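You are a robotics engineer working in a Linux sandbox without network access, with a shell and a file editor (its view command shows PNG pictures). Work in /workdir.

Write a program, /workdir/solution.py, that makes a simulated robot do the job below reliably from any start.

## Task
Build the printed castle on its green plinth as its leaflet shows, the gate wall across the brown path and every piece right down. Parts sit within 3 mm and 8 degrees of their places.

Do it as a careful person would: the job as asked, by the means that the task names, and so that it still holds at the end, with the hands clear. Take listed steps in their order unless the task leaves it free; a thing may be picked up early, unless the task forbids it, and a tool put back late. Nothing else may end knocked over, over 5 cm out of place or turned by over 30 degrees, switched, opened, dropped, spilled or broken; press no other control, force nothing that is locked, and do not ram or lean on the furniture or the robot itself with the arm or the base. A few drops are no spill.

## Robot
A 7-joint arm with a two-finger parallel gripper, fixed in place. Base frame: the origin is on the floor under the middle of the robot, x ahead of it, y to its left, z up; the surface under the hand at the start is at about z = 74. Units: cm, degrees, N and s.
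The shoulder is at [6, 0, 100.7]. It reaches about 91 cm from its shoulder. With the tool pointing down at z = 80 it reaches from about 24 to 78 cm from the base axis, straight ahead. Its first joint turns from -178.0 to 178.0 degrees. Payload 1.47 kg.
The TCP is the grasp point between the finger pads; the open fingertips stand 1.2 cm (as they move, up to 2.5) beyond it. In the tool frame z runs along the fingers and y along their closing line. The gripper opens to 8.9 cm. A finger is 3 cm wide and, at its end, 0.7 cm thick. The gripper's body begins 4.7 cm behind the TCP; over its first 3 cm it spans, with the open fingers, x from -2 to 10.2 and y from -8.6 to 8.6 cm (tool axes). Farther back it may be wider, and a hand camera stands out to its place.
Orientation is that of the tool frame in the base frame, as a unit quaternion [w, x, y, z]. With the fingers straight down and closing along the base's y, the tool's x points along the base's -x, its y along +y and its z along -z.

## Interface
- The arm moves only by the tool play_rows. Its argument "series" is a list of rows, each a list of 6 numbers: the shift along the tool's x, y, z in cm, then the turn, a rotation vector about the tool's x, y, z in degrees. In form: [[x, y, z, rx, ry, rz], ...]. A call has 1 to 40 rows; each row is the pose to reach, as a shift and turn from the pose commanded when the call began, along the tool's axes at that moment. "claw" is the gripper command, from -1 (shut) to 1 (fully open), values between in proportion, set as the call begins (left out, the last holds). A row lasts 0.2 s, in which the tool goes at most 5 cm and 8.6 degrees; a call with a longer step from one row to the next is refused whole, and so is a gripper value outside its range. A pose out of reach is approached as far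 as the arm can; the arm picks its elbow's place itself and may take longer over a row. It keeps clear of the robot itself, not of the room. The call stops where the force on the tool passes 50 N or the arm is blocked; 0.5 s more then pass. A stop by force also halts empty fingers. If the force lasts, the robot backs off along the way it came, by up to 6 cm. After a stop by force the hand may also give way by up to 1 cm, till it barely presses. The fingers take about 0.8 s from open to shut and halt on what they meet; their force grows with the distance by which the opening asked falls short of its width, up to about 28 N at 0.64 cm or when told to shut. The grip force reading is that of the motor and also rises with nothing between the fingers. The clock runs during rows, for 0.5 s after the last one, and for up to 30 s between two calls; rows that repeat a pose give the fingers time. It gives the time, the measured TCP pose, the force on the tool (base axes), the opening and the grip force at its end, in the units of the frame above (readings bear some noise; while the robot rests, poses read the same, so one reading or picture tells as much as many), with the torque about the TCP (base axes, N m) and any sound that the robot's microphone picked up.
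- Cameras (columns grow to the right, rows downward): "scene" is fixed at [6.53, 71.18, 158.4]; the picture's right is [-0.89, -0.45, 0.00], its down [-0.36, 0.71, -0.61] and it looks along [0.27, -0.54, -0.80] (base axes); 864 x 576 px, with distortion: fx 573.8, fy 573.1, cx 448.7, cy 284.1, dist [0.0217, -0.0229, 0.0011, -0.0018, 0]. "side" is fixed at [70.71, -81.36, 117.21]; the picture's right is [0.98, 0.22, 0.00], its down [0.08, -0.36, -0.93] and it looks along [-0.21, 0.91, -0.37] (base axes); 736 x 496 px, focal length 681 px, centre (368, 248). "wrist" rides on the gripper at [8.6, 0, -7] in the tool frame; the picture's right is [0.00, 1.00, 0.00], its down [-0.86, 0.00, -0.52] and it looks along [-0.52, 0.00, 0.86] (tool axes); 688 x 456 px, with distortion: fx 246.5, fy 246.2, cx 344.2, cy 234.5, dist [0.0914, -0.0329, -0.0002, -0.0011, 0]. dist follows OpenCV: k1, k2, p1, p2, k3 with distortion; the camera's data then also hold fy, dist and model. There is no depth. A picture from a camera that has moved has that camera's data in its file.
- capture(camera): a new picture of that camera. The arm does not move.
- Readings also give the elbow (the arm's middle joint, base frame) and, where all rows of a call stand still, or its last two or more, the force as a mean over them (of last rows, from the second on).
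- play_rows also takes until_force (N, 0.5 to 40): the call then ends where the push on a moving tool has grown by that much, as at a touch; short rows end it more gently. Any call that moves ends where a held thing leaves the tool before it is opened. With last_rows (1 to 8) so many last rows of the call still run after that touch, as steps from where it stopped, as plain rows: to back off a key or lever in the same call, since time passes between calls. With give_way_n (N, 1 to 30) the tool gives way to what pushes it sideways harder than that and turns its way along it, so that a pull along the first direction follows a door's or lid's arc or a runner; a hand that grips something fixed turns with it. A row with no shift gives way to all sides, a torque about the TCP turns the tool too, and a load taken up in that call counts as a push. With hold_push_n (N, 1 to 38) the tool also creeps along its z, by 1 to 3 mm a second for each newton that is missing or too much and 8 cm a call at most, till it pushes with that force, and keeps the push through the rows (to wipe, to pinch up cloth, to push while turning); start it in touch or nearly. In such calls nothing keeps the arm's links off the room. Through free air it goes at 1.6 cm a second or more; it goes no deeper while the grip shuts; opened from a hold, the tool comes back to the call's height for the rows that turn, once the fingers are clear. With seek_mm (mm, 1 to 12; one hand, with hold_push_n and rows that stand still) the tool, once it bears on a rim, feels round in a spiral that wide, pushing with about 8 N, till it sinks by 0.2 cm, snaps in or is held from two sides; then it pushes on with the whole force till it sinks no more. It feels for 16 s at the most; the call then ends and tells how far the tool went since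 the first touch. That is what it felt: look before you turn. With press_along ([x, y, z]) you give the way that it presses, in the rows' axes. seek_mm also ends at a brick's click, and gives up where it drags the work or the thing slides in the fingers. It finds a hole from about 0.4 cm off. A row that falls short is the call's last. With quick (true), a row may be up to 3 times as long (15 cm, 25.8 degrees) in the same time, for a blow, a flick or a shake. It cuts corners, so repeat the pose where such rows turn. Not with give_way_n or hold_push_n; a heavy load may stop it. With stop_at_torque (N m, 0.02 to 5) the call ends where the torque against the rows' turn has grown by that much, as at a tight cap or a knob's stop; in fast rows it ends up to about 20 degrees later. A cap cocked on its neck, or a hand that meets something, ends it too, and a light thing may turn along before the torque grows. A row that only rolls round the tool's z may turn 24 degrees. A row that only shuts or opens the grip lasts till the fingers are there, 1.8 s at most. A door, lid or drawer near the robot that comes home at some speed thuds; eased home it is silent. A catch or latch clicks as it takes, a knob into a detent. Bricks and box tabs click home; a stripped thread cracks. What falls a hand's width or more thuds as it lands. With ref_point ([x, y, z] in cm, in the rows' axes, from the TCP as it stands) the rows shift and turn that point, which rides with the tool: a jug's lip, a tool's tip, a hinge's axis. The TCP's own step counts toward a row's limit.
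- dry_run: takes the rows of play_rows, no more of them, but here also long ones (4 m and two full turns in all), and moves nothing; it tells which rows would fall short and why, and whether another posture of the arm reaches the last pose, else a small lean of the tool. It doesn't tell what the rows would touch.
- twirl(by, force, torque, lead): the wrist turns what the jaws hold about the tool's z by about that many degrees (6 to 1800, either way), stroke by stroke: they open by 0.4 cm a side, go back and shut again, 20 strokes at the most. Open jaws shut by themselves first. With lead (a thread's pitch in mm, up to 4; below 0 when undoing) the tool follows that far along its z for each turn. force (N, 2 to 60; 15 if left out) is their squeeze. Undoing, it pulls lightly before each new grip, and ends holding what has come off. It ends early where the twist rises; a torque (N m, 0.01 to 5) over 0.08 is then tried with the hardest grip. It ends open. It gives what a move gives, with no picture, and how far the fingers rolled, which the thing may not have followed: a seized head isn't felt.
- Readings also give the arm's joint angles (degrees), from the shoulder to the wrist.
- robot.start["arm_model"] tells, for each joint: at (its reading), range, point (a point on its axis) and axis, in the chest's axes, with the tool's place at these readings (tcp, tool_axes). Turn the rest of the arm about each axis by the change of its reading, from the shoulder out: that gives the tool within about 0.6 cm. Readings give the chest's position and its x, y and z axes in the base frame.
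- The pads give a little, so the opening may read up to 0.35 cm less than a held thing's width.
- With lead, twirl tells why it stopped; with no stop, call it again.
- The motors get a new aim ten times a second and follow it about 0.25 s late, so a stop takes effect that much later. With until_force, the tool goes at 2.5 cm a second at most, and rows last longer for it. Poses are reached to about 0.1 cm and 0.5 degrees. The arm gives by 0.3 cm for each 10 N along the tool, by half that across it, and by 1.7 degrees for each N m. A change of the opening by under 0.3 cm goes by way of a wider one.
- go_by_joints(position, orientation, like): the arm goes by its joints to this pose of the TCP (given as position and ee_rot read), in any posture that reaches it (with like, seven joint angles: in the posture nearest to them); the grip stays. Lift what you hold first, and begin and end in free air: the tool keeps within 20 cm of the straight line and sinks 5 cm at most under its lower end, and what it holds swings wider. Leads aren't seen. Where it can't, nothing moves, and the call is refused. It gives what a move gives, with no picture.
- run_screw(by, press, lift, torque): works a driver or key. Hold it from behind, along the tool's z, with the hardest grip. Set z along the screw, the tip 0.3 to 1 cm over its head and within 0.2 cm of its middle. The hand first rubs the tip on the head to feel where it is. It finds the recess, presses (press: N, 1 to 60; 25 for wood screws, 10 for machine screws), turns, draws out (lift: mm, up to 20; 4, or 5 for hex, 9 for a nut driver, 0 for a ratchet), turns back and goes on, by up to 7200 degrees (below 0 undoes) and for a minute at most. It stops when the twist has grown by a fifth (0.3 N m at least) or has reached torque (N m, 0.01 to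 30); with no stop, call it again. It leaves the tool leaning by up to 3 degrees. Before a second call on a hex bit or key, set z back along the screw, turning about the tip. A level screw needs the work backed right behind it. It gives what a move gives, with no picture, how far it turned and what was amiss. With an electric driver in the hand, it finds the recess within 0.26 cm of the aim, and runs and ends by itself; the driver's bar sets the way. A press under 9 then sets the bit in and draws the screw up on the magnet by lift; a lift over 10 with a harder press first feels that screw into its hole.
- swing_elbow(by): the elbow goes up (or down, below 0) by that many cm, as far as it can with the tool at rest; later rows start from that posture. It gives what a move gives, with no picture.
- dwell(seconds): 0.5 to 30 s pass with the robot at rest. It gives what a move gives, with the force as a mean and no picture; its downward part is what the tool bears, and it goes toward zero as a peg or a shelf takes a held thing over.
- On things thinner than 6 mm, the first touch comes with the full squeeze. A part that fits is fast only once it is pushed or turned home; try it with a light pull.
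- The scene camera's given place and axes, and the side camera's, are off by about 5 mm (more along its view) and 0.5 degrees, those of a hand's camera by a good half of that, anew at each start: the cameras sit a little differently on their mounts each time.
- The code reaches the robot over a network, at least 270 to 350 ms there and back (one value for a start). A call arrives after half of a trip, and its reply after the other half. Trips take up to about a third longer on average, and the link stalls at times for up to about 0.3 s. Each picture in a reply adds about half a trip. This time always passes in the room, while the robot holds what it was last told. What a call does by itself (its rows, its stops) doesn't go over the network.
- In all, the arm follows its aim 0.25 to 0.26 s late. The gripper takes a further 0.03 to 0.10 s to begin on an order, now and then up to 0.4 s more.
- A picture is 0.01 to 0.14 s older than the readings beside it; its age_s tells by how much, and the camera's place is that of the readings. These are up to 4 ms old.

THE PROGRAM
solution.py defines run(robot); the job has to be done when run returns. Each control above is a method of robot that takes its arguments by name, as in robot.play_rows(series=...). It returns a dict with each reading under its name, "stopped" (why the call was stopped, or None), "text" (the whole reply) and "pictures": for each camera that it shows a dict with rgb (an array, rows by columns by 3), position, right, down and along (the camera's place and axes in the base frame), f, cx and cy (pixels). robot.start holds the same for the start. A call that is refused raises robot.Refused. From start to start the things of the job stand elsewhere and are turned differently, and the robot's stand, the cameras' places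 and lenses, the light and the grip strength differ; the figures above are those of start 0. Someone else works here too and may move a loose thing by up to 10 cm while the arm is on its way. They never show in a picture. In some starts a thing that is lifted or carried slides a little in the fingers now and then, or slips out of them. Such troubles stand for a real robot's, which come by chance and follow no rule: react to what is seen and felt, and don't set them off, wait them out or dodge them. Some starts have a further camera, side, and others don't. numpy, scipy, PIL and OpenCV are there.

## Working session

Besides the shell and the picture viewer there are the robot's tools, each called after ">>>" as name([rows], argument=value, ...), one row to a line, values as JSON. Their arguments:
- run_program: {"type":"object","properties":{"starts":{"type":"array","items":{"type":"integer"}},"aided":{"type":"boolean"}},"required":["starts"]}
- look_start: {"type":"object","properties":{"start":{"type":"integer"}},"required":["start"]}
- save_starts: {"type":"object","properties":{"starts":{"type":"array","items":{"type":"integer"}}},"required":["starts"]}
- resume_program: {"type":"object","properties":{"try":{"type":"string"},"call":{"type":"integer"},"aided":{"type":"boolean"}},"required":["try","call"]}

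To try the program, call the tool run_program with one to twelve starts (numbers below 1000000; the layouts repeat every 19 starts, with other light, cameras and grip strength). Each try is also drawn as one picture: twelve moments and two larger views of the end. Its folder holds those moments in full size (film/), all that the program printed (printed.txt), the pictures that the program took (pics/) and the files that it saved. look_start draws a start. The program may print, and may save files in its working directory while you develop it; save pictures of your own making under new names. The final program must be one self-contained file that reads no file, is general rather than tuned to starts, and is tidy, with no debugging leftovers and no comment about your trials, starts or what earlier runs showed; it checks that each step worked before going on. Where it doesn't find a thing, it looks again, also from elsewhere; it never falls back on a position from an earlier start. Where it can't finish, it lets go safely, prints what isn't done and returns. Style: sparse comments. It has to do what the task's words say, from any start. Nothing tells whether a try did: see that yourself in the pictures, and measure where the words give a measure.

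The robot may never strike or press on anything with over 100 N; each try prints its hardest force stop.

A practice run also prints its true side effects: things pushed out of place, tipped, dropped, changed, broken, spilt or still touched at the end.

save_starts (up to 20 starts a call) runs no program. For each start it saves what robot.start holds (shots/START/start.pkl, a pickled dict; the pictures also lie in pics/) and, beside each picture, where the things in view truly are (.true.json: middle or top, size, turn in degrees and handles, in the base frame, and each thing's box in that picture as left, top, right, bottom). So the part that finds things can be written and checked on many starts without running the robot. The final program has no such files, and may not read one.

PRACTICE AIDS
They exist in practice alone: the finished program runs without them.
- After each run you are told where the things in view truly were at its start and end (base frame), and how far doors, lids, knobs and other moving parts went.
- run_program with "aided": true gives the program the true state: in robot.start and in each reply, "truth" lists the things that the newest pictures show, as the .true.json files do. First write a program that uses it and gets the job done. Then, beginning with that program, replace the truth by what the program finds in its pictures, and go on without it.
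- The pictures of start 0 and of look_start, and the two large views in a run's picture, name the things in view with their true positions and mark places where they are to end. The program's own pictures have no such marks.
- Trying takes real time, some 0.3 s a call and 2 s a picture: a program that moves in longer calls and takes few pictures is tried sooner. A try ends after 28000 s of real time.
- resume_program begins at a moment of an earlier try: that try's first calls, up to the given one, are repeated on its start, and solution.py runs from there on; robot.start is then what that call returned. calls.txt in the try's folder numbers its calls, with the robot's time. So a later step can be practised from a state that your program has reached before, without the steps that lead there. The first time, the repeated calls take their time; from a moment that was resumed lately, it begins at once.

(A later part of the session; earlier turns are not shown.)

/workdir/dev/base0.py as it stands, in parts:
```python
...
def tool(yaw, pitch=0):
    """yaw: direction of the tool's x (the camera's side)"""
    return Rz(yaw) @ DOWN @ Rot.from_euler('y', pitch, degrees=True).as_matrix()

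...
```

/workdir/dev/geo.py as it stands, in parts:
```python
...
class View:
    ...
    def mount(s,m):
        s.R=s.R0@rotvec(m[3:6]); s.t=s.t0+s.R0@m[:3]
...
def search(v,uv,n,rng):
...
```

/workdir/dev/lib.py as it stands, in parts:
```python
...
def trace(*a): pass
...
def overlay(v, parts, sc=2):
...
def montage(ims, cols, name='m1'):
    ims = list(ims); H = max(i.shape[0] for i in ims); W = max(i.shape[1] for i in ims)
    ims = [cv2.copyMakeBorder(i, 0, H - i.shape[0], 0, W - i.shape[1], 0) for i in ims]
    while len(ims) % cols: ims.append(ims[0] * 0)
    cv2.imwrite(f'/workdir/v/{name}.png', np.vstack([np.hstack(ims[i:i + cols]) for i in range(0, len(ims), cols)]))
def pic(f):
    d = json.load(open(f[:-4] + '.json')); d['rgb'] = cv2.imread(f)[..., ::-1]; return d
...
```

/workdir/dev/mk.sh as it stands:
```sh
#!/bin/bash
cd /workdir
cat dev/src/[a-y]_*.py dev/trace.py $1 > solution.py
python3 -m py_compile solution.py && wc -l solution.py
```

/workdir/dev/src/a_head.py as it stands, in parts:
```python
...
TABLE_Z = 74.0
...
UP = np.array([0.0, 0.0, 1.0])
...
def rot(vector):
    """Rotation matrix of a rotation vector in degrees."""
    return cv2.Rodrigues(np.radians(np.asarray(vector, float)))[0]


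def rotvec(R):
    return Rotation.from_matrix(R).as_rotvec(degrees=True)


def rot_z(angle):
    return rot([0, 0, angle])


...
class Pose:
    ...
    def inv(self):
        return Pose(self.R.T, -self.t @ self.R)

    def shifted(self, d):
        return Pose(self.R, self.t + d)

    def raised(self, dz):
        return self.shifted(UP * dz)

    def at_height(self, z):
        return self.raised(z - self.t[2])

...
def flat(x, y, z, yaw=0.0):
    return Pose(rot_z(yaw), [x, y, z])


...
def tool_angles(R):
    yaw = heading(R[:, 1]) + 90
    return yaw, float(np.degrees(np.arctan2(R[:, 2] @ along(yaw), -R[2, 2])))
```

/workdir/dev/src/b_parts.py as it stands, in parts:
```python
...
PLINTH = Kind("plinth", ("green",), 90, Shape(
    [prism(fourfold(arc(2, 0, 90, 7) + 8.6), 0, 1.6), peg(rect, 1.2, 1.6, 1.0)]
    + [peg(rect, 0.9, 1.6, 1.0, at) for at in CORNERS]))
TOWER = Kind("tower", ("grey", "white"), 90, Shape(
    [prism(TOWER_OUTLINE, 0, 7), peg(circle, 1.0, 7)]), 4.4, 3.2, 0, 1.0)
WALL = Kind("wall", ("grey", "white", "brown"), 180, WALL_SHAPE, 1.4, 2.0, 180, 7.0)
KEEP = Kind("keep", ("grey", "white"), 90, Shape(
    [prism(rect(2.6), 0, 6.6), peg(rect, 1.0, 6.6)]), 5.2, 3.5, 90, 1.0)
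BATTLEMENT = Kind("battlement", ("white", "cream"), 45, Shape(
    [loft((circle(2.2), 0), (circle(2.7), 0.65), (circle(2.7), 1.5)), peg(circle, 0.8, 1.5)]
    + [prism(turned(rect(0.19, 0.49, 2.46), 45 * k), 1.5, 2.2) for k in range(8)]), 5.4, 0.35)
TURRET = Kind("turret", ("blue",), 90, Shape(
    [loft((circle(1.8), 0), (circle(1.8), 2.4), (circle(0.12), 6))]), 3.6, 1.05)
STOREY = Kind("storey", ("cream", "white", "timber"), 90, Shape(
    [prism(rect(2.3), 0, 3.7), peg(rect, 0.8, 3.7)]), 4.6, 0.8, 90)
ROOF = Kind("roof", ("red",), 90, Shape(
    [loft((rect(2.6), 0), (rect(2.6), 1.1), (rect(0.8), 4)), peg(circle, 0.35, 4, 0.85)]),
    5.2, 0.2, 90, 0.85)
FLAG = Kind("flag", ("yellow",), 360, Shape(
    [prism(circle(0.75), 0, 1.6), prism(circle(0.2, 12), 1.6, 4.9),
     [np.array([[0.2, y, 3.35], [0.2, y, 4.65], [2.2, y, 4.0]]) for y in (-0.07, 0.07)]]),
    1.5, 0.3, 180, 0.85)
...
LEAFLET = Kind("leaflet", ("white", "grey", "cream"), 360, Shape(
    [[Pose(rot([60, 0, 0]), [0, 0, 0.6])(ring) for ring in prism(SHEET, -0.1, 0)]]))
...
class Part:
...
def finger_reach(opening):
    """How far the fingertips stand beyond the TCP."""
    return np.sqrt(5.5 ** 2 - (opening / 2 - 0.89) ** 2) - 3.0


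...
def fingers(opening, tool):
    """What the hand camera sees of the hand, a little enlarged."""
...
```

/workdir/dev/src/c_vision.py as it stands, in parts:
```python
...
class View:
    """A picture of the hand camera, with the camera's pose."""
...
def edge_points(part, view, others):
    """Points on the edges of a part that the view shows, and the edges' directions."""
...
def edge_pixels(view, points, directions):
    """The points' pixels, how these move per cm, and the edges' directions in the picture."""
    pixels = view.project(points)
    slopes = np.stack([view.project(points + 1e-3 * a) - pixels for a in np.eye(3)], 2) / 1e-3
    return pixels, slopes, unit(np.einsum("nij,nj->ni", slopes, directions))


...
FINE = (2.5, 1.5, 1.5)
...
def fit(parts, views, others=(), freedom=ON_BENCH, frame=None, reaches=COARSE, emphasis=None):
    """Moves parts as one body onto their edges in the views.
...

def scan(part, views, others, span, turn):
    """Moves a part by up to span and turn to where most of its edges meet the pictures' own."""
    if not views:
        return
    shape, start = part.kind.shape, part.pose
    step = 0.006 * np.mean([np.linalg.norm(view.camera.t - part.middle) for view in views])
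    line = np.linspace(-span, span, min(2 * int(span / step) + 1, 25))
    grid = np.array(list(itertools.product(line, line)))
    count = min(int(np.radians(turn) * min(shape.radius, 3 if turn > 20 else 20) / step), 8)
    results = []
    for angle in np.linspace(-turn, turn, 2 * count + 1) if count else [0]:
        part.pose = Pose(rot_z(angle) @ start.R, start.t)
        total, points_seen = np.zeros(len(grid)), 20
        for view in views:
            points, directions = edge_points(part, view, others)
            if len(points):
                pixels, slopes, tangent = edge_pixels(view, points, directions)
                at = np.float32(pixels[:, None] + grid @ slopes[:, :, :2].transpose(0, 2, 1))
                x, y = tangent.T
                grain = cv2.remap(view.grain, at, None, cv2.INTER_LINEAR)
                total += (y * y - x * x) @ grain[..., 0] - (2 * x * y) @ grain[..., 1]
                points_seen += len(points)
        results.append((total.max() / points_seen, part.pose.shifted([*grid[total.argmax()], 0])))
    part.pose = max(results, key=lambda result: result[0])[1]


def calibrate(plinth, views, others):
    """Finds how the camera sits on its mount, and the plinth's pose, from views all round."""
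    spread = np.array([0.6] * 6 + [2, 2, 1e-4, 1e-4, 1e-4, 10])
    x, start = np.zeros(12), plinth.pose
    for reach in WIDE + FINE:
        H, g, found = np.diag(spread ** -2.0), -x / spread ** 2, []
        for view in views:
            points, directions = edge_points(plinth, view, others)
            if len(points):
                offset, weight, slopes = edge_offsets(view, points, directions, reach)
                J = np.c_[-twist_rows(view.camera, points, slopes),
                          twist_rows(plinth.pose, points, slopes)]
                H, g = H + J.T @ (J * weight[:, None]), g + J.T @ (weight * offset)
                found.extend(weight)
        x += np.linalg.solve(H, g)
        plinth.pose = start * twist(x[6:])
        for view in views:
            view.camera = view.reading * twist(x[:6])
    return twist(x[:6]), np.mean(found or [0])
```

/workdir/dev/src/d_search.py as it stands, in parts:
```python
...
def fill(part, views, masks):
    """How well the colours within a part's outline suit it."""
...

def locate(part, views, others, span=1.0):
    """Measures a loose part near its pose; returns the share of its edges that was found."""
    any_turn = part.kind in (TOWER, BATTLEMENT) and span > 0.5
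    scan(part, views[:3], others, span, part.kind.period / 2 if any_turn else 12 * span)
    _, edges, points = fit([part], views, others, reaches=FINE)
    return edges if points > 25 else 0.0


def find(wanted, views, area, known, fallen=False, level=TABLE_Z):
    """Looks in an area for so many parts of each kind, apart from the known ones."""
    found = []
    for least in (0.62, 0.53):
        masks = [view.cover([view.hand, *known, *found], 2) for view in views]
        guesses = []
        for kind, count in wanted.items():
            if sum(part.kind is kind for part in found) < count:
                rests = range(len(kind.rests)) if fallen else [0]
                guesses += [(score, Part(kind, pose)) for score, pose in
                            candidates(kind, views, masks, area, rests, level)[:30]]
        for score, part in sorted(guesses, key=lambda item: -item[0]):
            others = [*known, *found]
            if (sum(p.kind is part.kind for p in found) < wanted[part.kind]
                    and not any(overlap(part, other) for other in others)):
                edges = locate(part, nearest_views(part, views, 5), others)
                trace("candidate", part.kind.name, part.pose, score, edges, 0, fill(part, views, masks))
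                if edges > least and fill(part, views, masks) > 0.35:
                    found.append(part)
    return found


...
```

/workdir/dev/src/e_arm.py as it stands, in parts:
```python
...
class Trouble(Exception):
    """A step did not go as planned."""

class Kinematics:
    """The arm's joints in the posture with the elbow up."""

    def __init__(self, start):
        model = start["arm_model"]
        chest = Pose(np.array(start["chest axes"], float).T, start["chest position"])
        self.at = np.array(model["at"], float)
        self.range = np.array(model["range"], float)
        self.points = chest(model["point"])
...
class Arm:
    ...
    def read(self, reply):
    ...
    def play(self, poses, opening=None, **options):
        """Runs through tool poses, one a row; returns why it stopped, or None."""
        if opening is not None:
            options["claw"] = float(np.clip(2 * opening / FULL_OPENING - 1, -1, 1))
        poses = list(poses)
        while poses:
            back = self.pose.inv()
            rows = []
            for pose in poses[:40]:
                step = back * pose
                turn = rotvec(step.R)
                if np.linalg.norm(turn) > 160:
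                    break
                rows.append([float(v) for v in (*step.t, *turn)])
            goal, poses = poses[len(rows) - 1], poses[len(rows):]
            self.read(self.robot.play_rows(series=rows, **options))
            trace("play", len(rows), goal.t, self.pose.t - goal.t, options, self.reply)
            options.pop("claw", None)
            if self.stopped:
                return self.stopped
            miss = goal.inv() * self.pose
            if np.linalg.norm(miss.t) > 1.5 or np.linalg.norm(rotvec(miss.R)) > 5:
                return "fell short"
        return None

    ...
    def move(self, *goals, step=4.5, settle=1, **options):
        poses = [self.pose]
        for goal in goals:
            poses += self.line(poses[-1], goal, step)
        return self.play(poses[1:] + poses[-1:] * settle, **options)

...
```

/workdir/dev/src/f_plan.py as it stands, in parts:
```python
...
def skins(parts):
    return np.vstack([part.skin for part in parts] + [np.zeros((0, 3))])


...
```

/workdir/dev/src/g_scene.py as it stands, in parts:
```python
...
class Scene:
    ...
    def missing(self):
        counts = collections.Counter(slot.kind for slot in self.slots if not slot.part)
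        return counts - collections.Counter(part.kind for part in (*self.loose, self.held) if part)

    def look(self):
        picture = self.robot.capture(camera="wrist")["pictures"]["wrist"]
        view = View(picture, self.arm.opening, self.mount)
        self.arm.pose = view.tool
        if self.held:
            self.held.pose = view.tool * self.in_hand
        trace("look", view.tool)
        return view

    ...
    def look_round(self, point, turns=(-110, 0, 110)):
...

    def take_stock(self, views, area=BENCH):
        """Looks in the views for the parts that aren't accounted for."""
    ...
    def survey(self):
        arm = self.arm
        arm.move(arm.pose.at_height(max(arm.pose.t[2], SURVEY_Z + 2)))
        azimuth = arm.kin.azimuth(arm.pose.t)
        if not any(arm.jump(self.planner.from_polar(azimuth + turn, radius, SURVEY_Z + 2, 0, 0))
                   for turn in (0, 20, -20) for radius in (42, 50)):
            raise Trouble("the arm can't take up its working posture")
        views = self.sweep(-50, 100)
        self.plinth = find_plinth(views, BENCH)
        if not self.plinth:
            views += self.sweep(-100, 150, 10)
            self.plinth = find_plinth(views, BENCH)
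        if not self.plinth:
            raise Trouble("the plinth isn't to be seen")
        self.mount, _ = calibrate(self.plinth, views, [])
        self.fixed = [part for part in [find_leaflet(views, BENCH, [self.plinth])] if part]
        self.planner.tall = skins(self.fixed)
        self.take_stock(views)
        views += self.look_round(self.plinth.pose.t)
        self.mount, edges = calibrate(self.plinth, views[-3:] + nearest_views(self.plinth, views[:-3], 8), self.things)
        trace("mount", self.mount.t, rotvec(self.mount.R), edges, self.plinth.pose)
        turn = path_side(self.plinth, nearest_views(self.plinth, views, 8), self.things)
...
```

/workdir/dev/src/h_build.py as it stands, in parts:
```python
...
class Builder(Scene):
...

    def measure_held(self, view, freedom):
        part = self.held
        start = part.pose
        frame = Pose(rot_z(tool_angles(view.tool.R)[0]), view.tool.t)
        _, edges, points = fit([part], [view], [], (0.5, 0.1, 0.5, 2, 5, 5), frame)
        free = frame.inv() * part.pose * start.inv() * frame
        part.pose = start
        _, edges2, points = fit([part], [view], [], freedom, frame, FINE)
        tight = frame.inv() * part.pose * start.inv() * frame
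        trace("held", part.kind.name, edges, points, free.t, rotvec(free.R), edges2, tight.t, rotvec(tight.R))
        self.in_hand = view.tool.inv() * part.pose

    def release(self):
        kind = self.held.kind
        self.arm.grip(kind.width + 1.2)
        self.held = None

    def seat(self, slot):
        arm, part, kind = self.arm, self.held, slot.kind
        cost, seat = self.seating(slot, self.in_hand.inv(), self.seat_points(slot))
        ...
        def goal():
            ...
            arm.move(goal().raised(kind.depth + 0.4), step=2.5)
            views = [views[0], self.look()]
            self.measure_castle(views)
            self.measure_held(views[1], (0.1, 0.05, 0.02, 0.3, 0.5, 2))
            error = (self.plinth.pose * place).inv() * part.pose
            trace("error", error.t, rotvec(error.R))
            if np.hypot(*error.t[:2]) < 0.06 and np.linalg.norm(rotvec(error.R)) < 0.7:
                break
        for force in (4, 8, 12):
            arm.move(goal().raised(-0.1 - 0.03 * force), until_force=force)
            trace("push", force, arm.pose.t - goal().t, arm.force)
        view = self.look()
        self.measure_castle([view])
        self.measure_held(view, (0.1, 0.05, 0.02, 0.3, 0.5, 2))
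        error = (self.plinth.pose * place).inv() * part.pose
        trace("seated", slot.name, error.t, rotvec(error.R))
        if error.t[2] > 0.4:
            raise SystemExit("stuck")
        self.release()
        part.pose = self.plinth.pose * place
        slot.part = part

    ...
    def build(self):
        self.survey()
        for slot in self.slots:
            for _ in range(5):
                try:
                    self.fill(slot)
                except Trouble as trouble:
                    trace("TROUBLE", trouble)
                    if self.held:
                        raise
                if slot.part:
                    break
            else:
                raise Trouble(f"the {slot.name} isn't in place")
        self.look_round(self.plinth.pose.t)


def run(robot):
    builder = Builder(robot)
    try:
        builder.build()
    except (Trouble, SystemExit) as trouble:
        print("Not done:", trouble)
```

View /workdir/runs/008_start1/film.png

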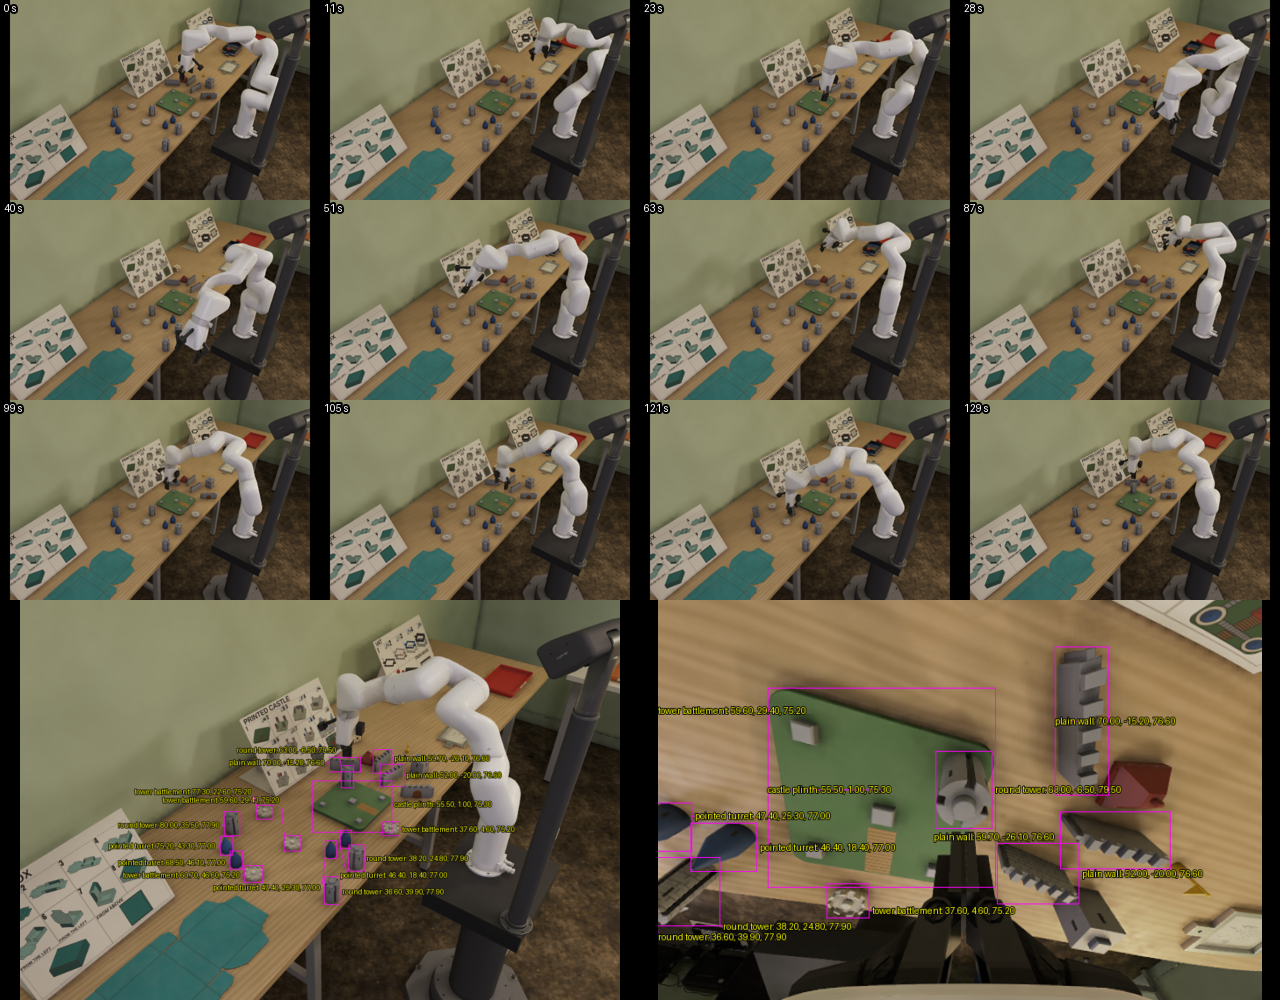

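```bash
cd /workdir; cat > /tmp/t10.py <<'EOF'
exec(open('/workdir/dev/lib.py').read())
import re
tr=open('runs/008_start5/trace.txt').read()
m=re.search(r'mount (\[.*?\]) (\[.*?\])',tr); mount=Pose(rot(eval(m[2])),eval(m[1]))
ims=[]
for n in (201,203):
    v=View(pic(f'runs/008_start5/pics/{n}_wrist.png'),3.6,mount)
    w=Part(WALL,flat(70.29,-15.91,74,65.8)); print(locate(w,[v],[],0.5),w.pose.t,w.pose.yaw)
    ims.append(cv2.resize(v.rgb[...,::-1].astype(np.uint8),None,fx=3,fy=3,interpolation=cv2.INTER_CUBIC)[:,700:1350])
    ims.append(overlay(v,[w,v.hand],3)[:,700:1350])
montage([i[100:1250] for i in ims],4)
EOF
OMP_NUM_THREADS=1 python3 /tmp/t10.py
```

```text
0.5535742 [ 70.29 -15.95  74.  ] 65.8279529133813
0.41460356 [ 70.28 -15.99  74.  ] 65.68197304504803
```

View /workdir/v/m1.png

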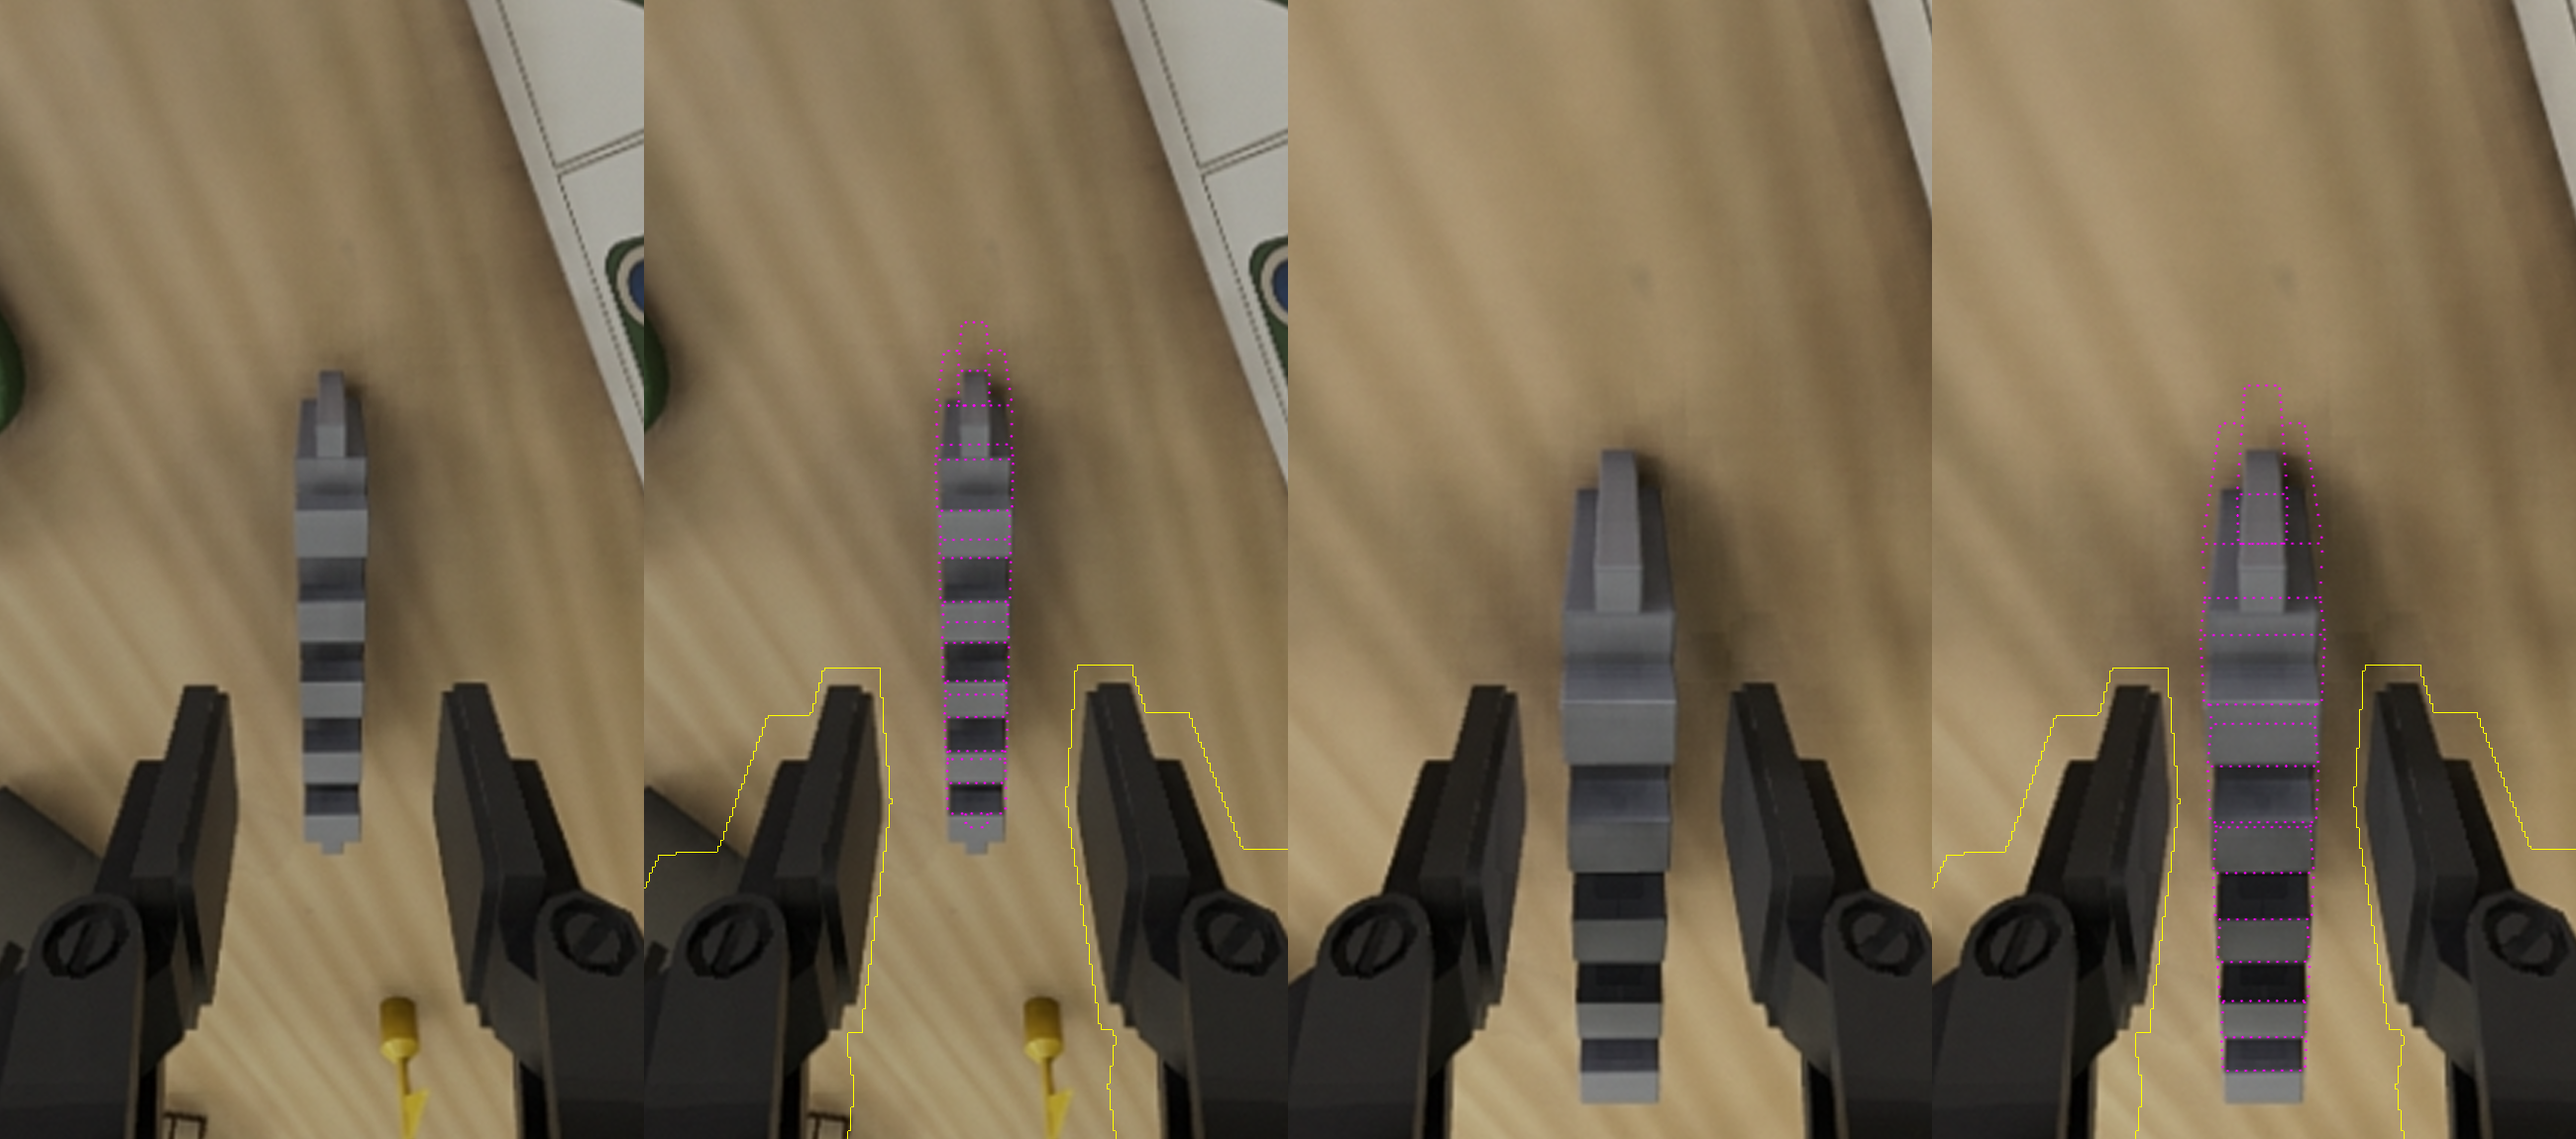

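```bash
cd /workdir; python3 - <<'EOF'
p='dev/src/c_vision.py'; s=open(p).read()
i=s.index('def scan('); j=s.index('def calibrate(')
s=s[:i]+'''def scan(part, views, others, span, turn, frame=None):
    """Moves a part to where most of its edges meet the pictures' own.

    It shifts by up to span in the frame's x and y, and turns by up to turn about its z.
    """
    if not views:
        return
    shape, start = part.kind.shape, part.pose
    frame = frame or Pose(None, start.t)
    step = 0.006 * np.mean([np.linalg.norm(view.camera.t - part.middle) for view in views])
    line = np.linspace(-span, span, min(2 * int(span / step) + 1, 25))
    grid = np.array(list(itertools.product(line, line))) @ frame.R[:, :2].T
    count = min(int(np.radians(turn) * min(shape.radius, 3 if turn > 20 else 20) / step), 8)
    results = []
    for angle in np.linspace(-turn, turn, 2 * count + 1) if count else [0]:
        part.pose = frame * Pose(rot_z(angle)) * frame.inv() * start
        total, points_seen = np.zeros(len(grid)), 20
        for view in views:
            points, directions = edge_points(part, view, others)
            if len(points):
                pixels, slopes, tangent = edge_pixels(view, points, directions)
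                at = np.float32(pixels[:, None] + grid @ slopes.transpose(0, 2, 1))
                x, y = tangent.T
                grain = cv2.remap(view.grain, at, None, cv2.INTER_LINEAR)
                total += (y * y - x * x) @ grain[..., 0] - (2 * x * y) @ grain[..., 1]
                points_seen += len(points)
        results.append((total.max() / points_seen, part.pose.shifted(grid[total.argmax()])))
    part.pose = max(results, key=lambda result: result[0])[1]


'''+s[j:]
open(p,'w').write(s)

p='dev/src/d_search.py'; s=open(p).read()
i=s.index('def locate('); j=s.index('def find(')
s=s[:i]+'''def best_fit(part, starts, *args, **options):
    """Fits a part from several poses and keeps the best; returns the share of its edges found."""
    results = []
    for part.pose in starts:
        _, edges, points = fit([part], *args, **options)
        results.append((edges * (points > 25), part.pose))
    edges, part.pose = max(results, key=lambda result: result[0])
    return edges


def locate(part, views, others, span=1.0):
    """Measures a loose part near its pose; returns the share of its edges that was found."""
    any_turn = part.kind in (TOWER, BATTLEMENT) and span > 0.5
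    scan(part, views[:3], others, span, part.kind.period / 2 if any_turn else 12 * span)
    shifts = (0, -1, 1, -2, 2) if part.kind is WALL else (0,)  # its crenels repeat
    return best_fit(part, [part.pose * flat(x, 0, 0) for x in shifts], views, others, reaches=FINE)


'''+s[j:]
open(p,'w').write(s)

p='dev/src/e_arm.py'; s=open(p).read()
s=s.replace('''class Kinematics:''','''class Slip(Trouble):
    """The held part has left the fingers."""


class Kinematics:''')
s=s.replace('''            if self.stopped:
                return self.stopped
''','''            if self.stopped:
                if "left the tool" in self.stopped:
                    raise Slip("the part slipped out of the fingers")
                return self.stopped
''')
open(p,'w').write(s)

p='dev/src/g_scene.py'; s=open(p).read()
s=s.replace('''        self.arm.pose = view.tool
''','''        self.arm.pose = view.tool
''')
open(p,'w').write(s)

p='dev/src/h_build.py'; s=open(p).read()
i=s.index('    def measure_held('); j=s.index('    def release(')
s=s[:i]+'''    def measure_held(self, view, freedom):
        part = self.held
        start = part.pose
        frame = Pose(rot_z(tool_angles(view.tool.R)[0]), view.tool.t)
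        pads = view.tool * Pose(rot([90, 0, 0]), UP * (finger_reach(part.kind.width) - 1.2))
        scan(part, [view], [], 1.2, 16, pads)
        _, edges, points = fit([part], [view], [], (0.5, 0.1, 0.5, 2, 5, 5), frame)
        slid = part.pose
        free = frame.inv() * part.pose * start.inv() * frame
        part.pose = start
        _, edges2, points = fit([part], [view], [], freedom, frame, FINE)
        tight = frame.inv() * part.pose * start.inv() * frame
        moved = edges > edges2 + 0.17
        trace("held", part.kind.name, edges, points, free.t, rotvec(free.R), edges2, tight.t, rotvec(tight.R), "SLID" * int(moved))
        if moved:
            part.pose = slid
        self.in_hand = view.tool.inv() * part.pose

'''+s[j:]
s=s.replace('''        for force in (4, 8, 12):
            arm.move(goal().raised(-0.1 - 0.03 * force), until_force=force)
            trace("push", force, arm.pose.t - goal().t, arm.force)
''','''        for force in (4, 8, 12):
            arm.move(goal().raised(-0.1 - 0.03 * force), until_force=force)
            trace("push", force, arm.pose.t - goal().t, arm.force)
            if arm.pose.t[2] - goal().t[2] < 0.1:
                break
''')
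s=s.replace('''                try:
                    self.fill(slot)
''','''                dump(self)
                try:
                    self.fill(slot)
                except Slip:
                    trace("TROUBLE slip", self.held.kind.name, self.arm.pose * self.in_hand)
                    point = self.arm.pose.at_height(TABLE_Z).t
                    self.held = None
                    self.look()
                    views = self.look_round(point)
                    self.take_stock(views, point[:2] + np.array([[-18], [18]]))
                    if self.missing():
                        dump(self)
                        raise SystemExit("dropped")
''')
s=s.replace('''        self.survey()
        for slot in self.slots:
            for _ in range(5):
''','''        if not self.plinth:
            self.survey()
        for slot in self.slots:
            for _ in range(0 if slot.part else 5):
''').replace('''            else:
                raise Trouble(f"the {slot.name} isn't in place")''','''            if not slot.part:
                raise Trouble(f"the {slot.name} isn't in place")''')
s=s.replace("    builder = Builder(robot)\n","    builder = Builder(robot)\n    restore(builder)\n")
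open(p,'w').write(s)

p='dev/trace.py'; s=open(p).read()
s+='''

_STATE = None
_KN = {k.name: k for k in (PLINTH, TOWER, WALL, KEEP, BATTLEMENT, TURRET, STOREY, ROOF, FLAG, LEAFLET)}
def _enc(p):
    return p and (p.kind.name, p.pose.R.tolist(), p.pose.t.tolist(), float(p.door))
def _dec(e):
    return e and Part(_KN[e[0]], Pose(np.array(e[1]), e[2]), e[3])
def dump(b):
    state = dict(time=b.arm.reply["time"], mount=(b.mount.R.tolist(), b.mount.t.tolist()), plinth=_enc(b.plinth), fixed=[_enc(p) for p in b.fixed],
                 loose=[_enc(p) for p in b.loose], slots=[_enc(s.part) for s in b.slots], spots=b.spots.round(1).tolist(),
                 clutter=b.planner.clutter.round(1).tolist(), start={k: b.robot.start[k] for k in ("arm_model", "chest axes", "chest position")})
    _pickle.dump(state, open("state_%04d.pkl" % state["time"], "wb"))
    trace("dump", "%04d" % state["time"])
def restore(b):
    s = _STATE
    if s:
        b.mount = Pose(np.array(s["mount"][0]), s["mount"][1]); b.plinth = _dec(s["plinth"]); b.fixed = [_dec(e) for e in s["fixed"]]
        b.loose = [_dec(e) for e in s["loose"]]; b.spots = np.array(s["spots"]); b.planner.clutter = np.array(s["clutter"]).reshape(-1, 3)
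        for slot, e in zip(b.slots, s["slots"]): slot.part = _dec(e)
        b.planner.tall = skins(b.fixed)
'''
open(p,'w').write(s)
EOF
dev/mk.sh; OMP_NUM_THREADS=1 python3 /tmp/t5.py 5 & OMP_NUM_THREADS=1 python3 /tmp/t5.py 2; wait
```

```text
1535 solution.py
5 t 1.2 1.9 12.9 20 miss [] [] leaf [(array([20.94, -0.72,  0.  ]), -85)]
     towe 102/79/90 > - | wall 96/73/96 > - | keep 105/77/95 > - | batt 94/74/79 > - | turr 111/94/80 > - | stor 94/69/90 > - | roof 99/81/87 > - | flag 89/71/79 > - | leaf 32/92/89 > -
2 t 1.2 1.9 15.4 20 miss [] [] leaf [(array([20.54,  2.32,  0.  ]), -89)]
     towe 109/64/92 > - | wall 92/63/91 > - | keep 98/80/98 > - | batt 75/64/57 > - | turr 109/93/79 > - | stor 91/61/83 > 78/29/53 | roof 100/72/83 > - | flag 71/77/76 > - | leaf 35/90/90 > -
```

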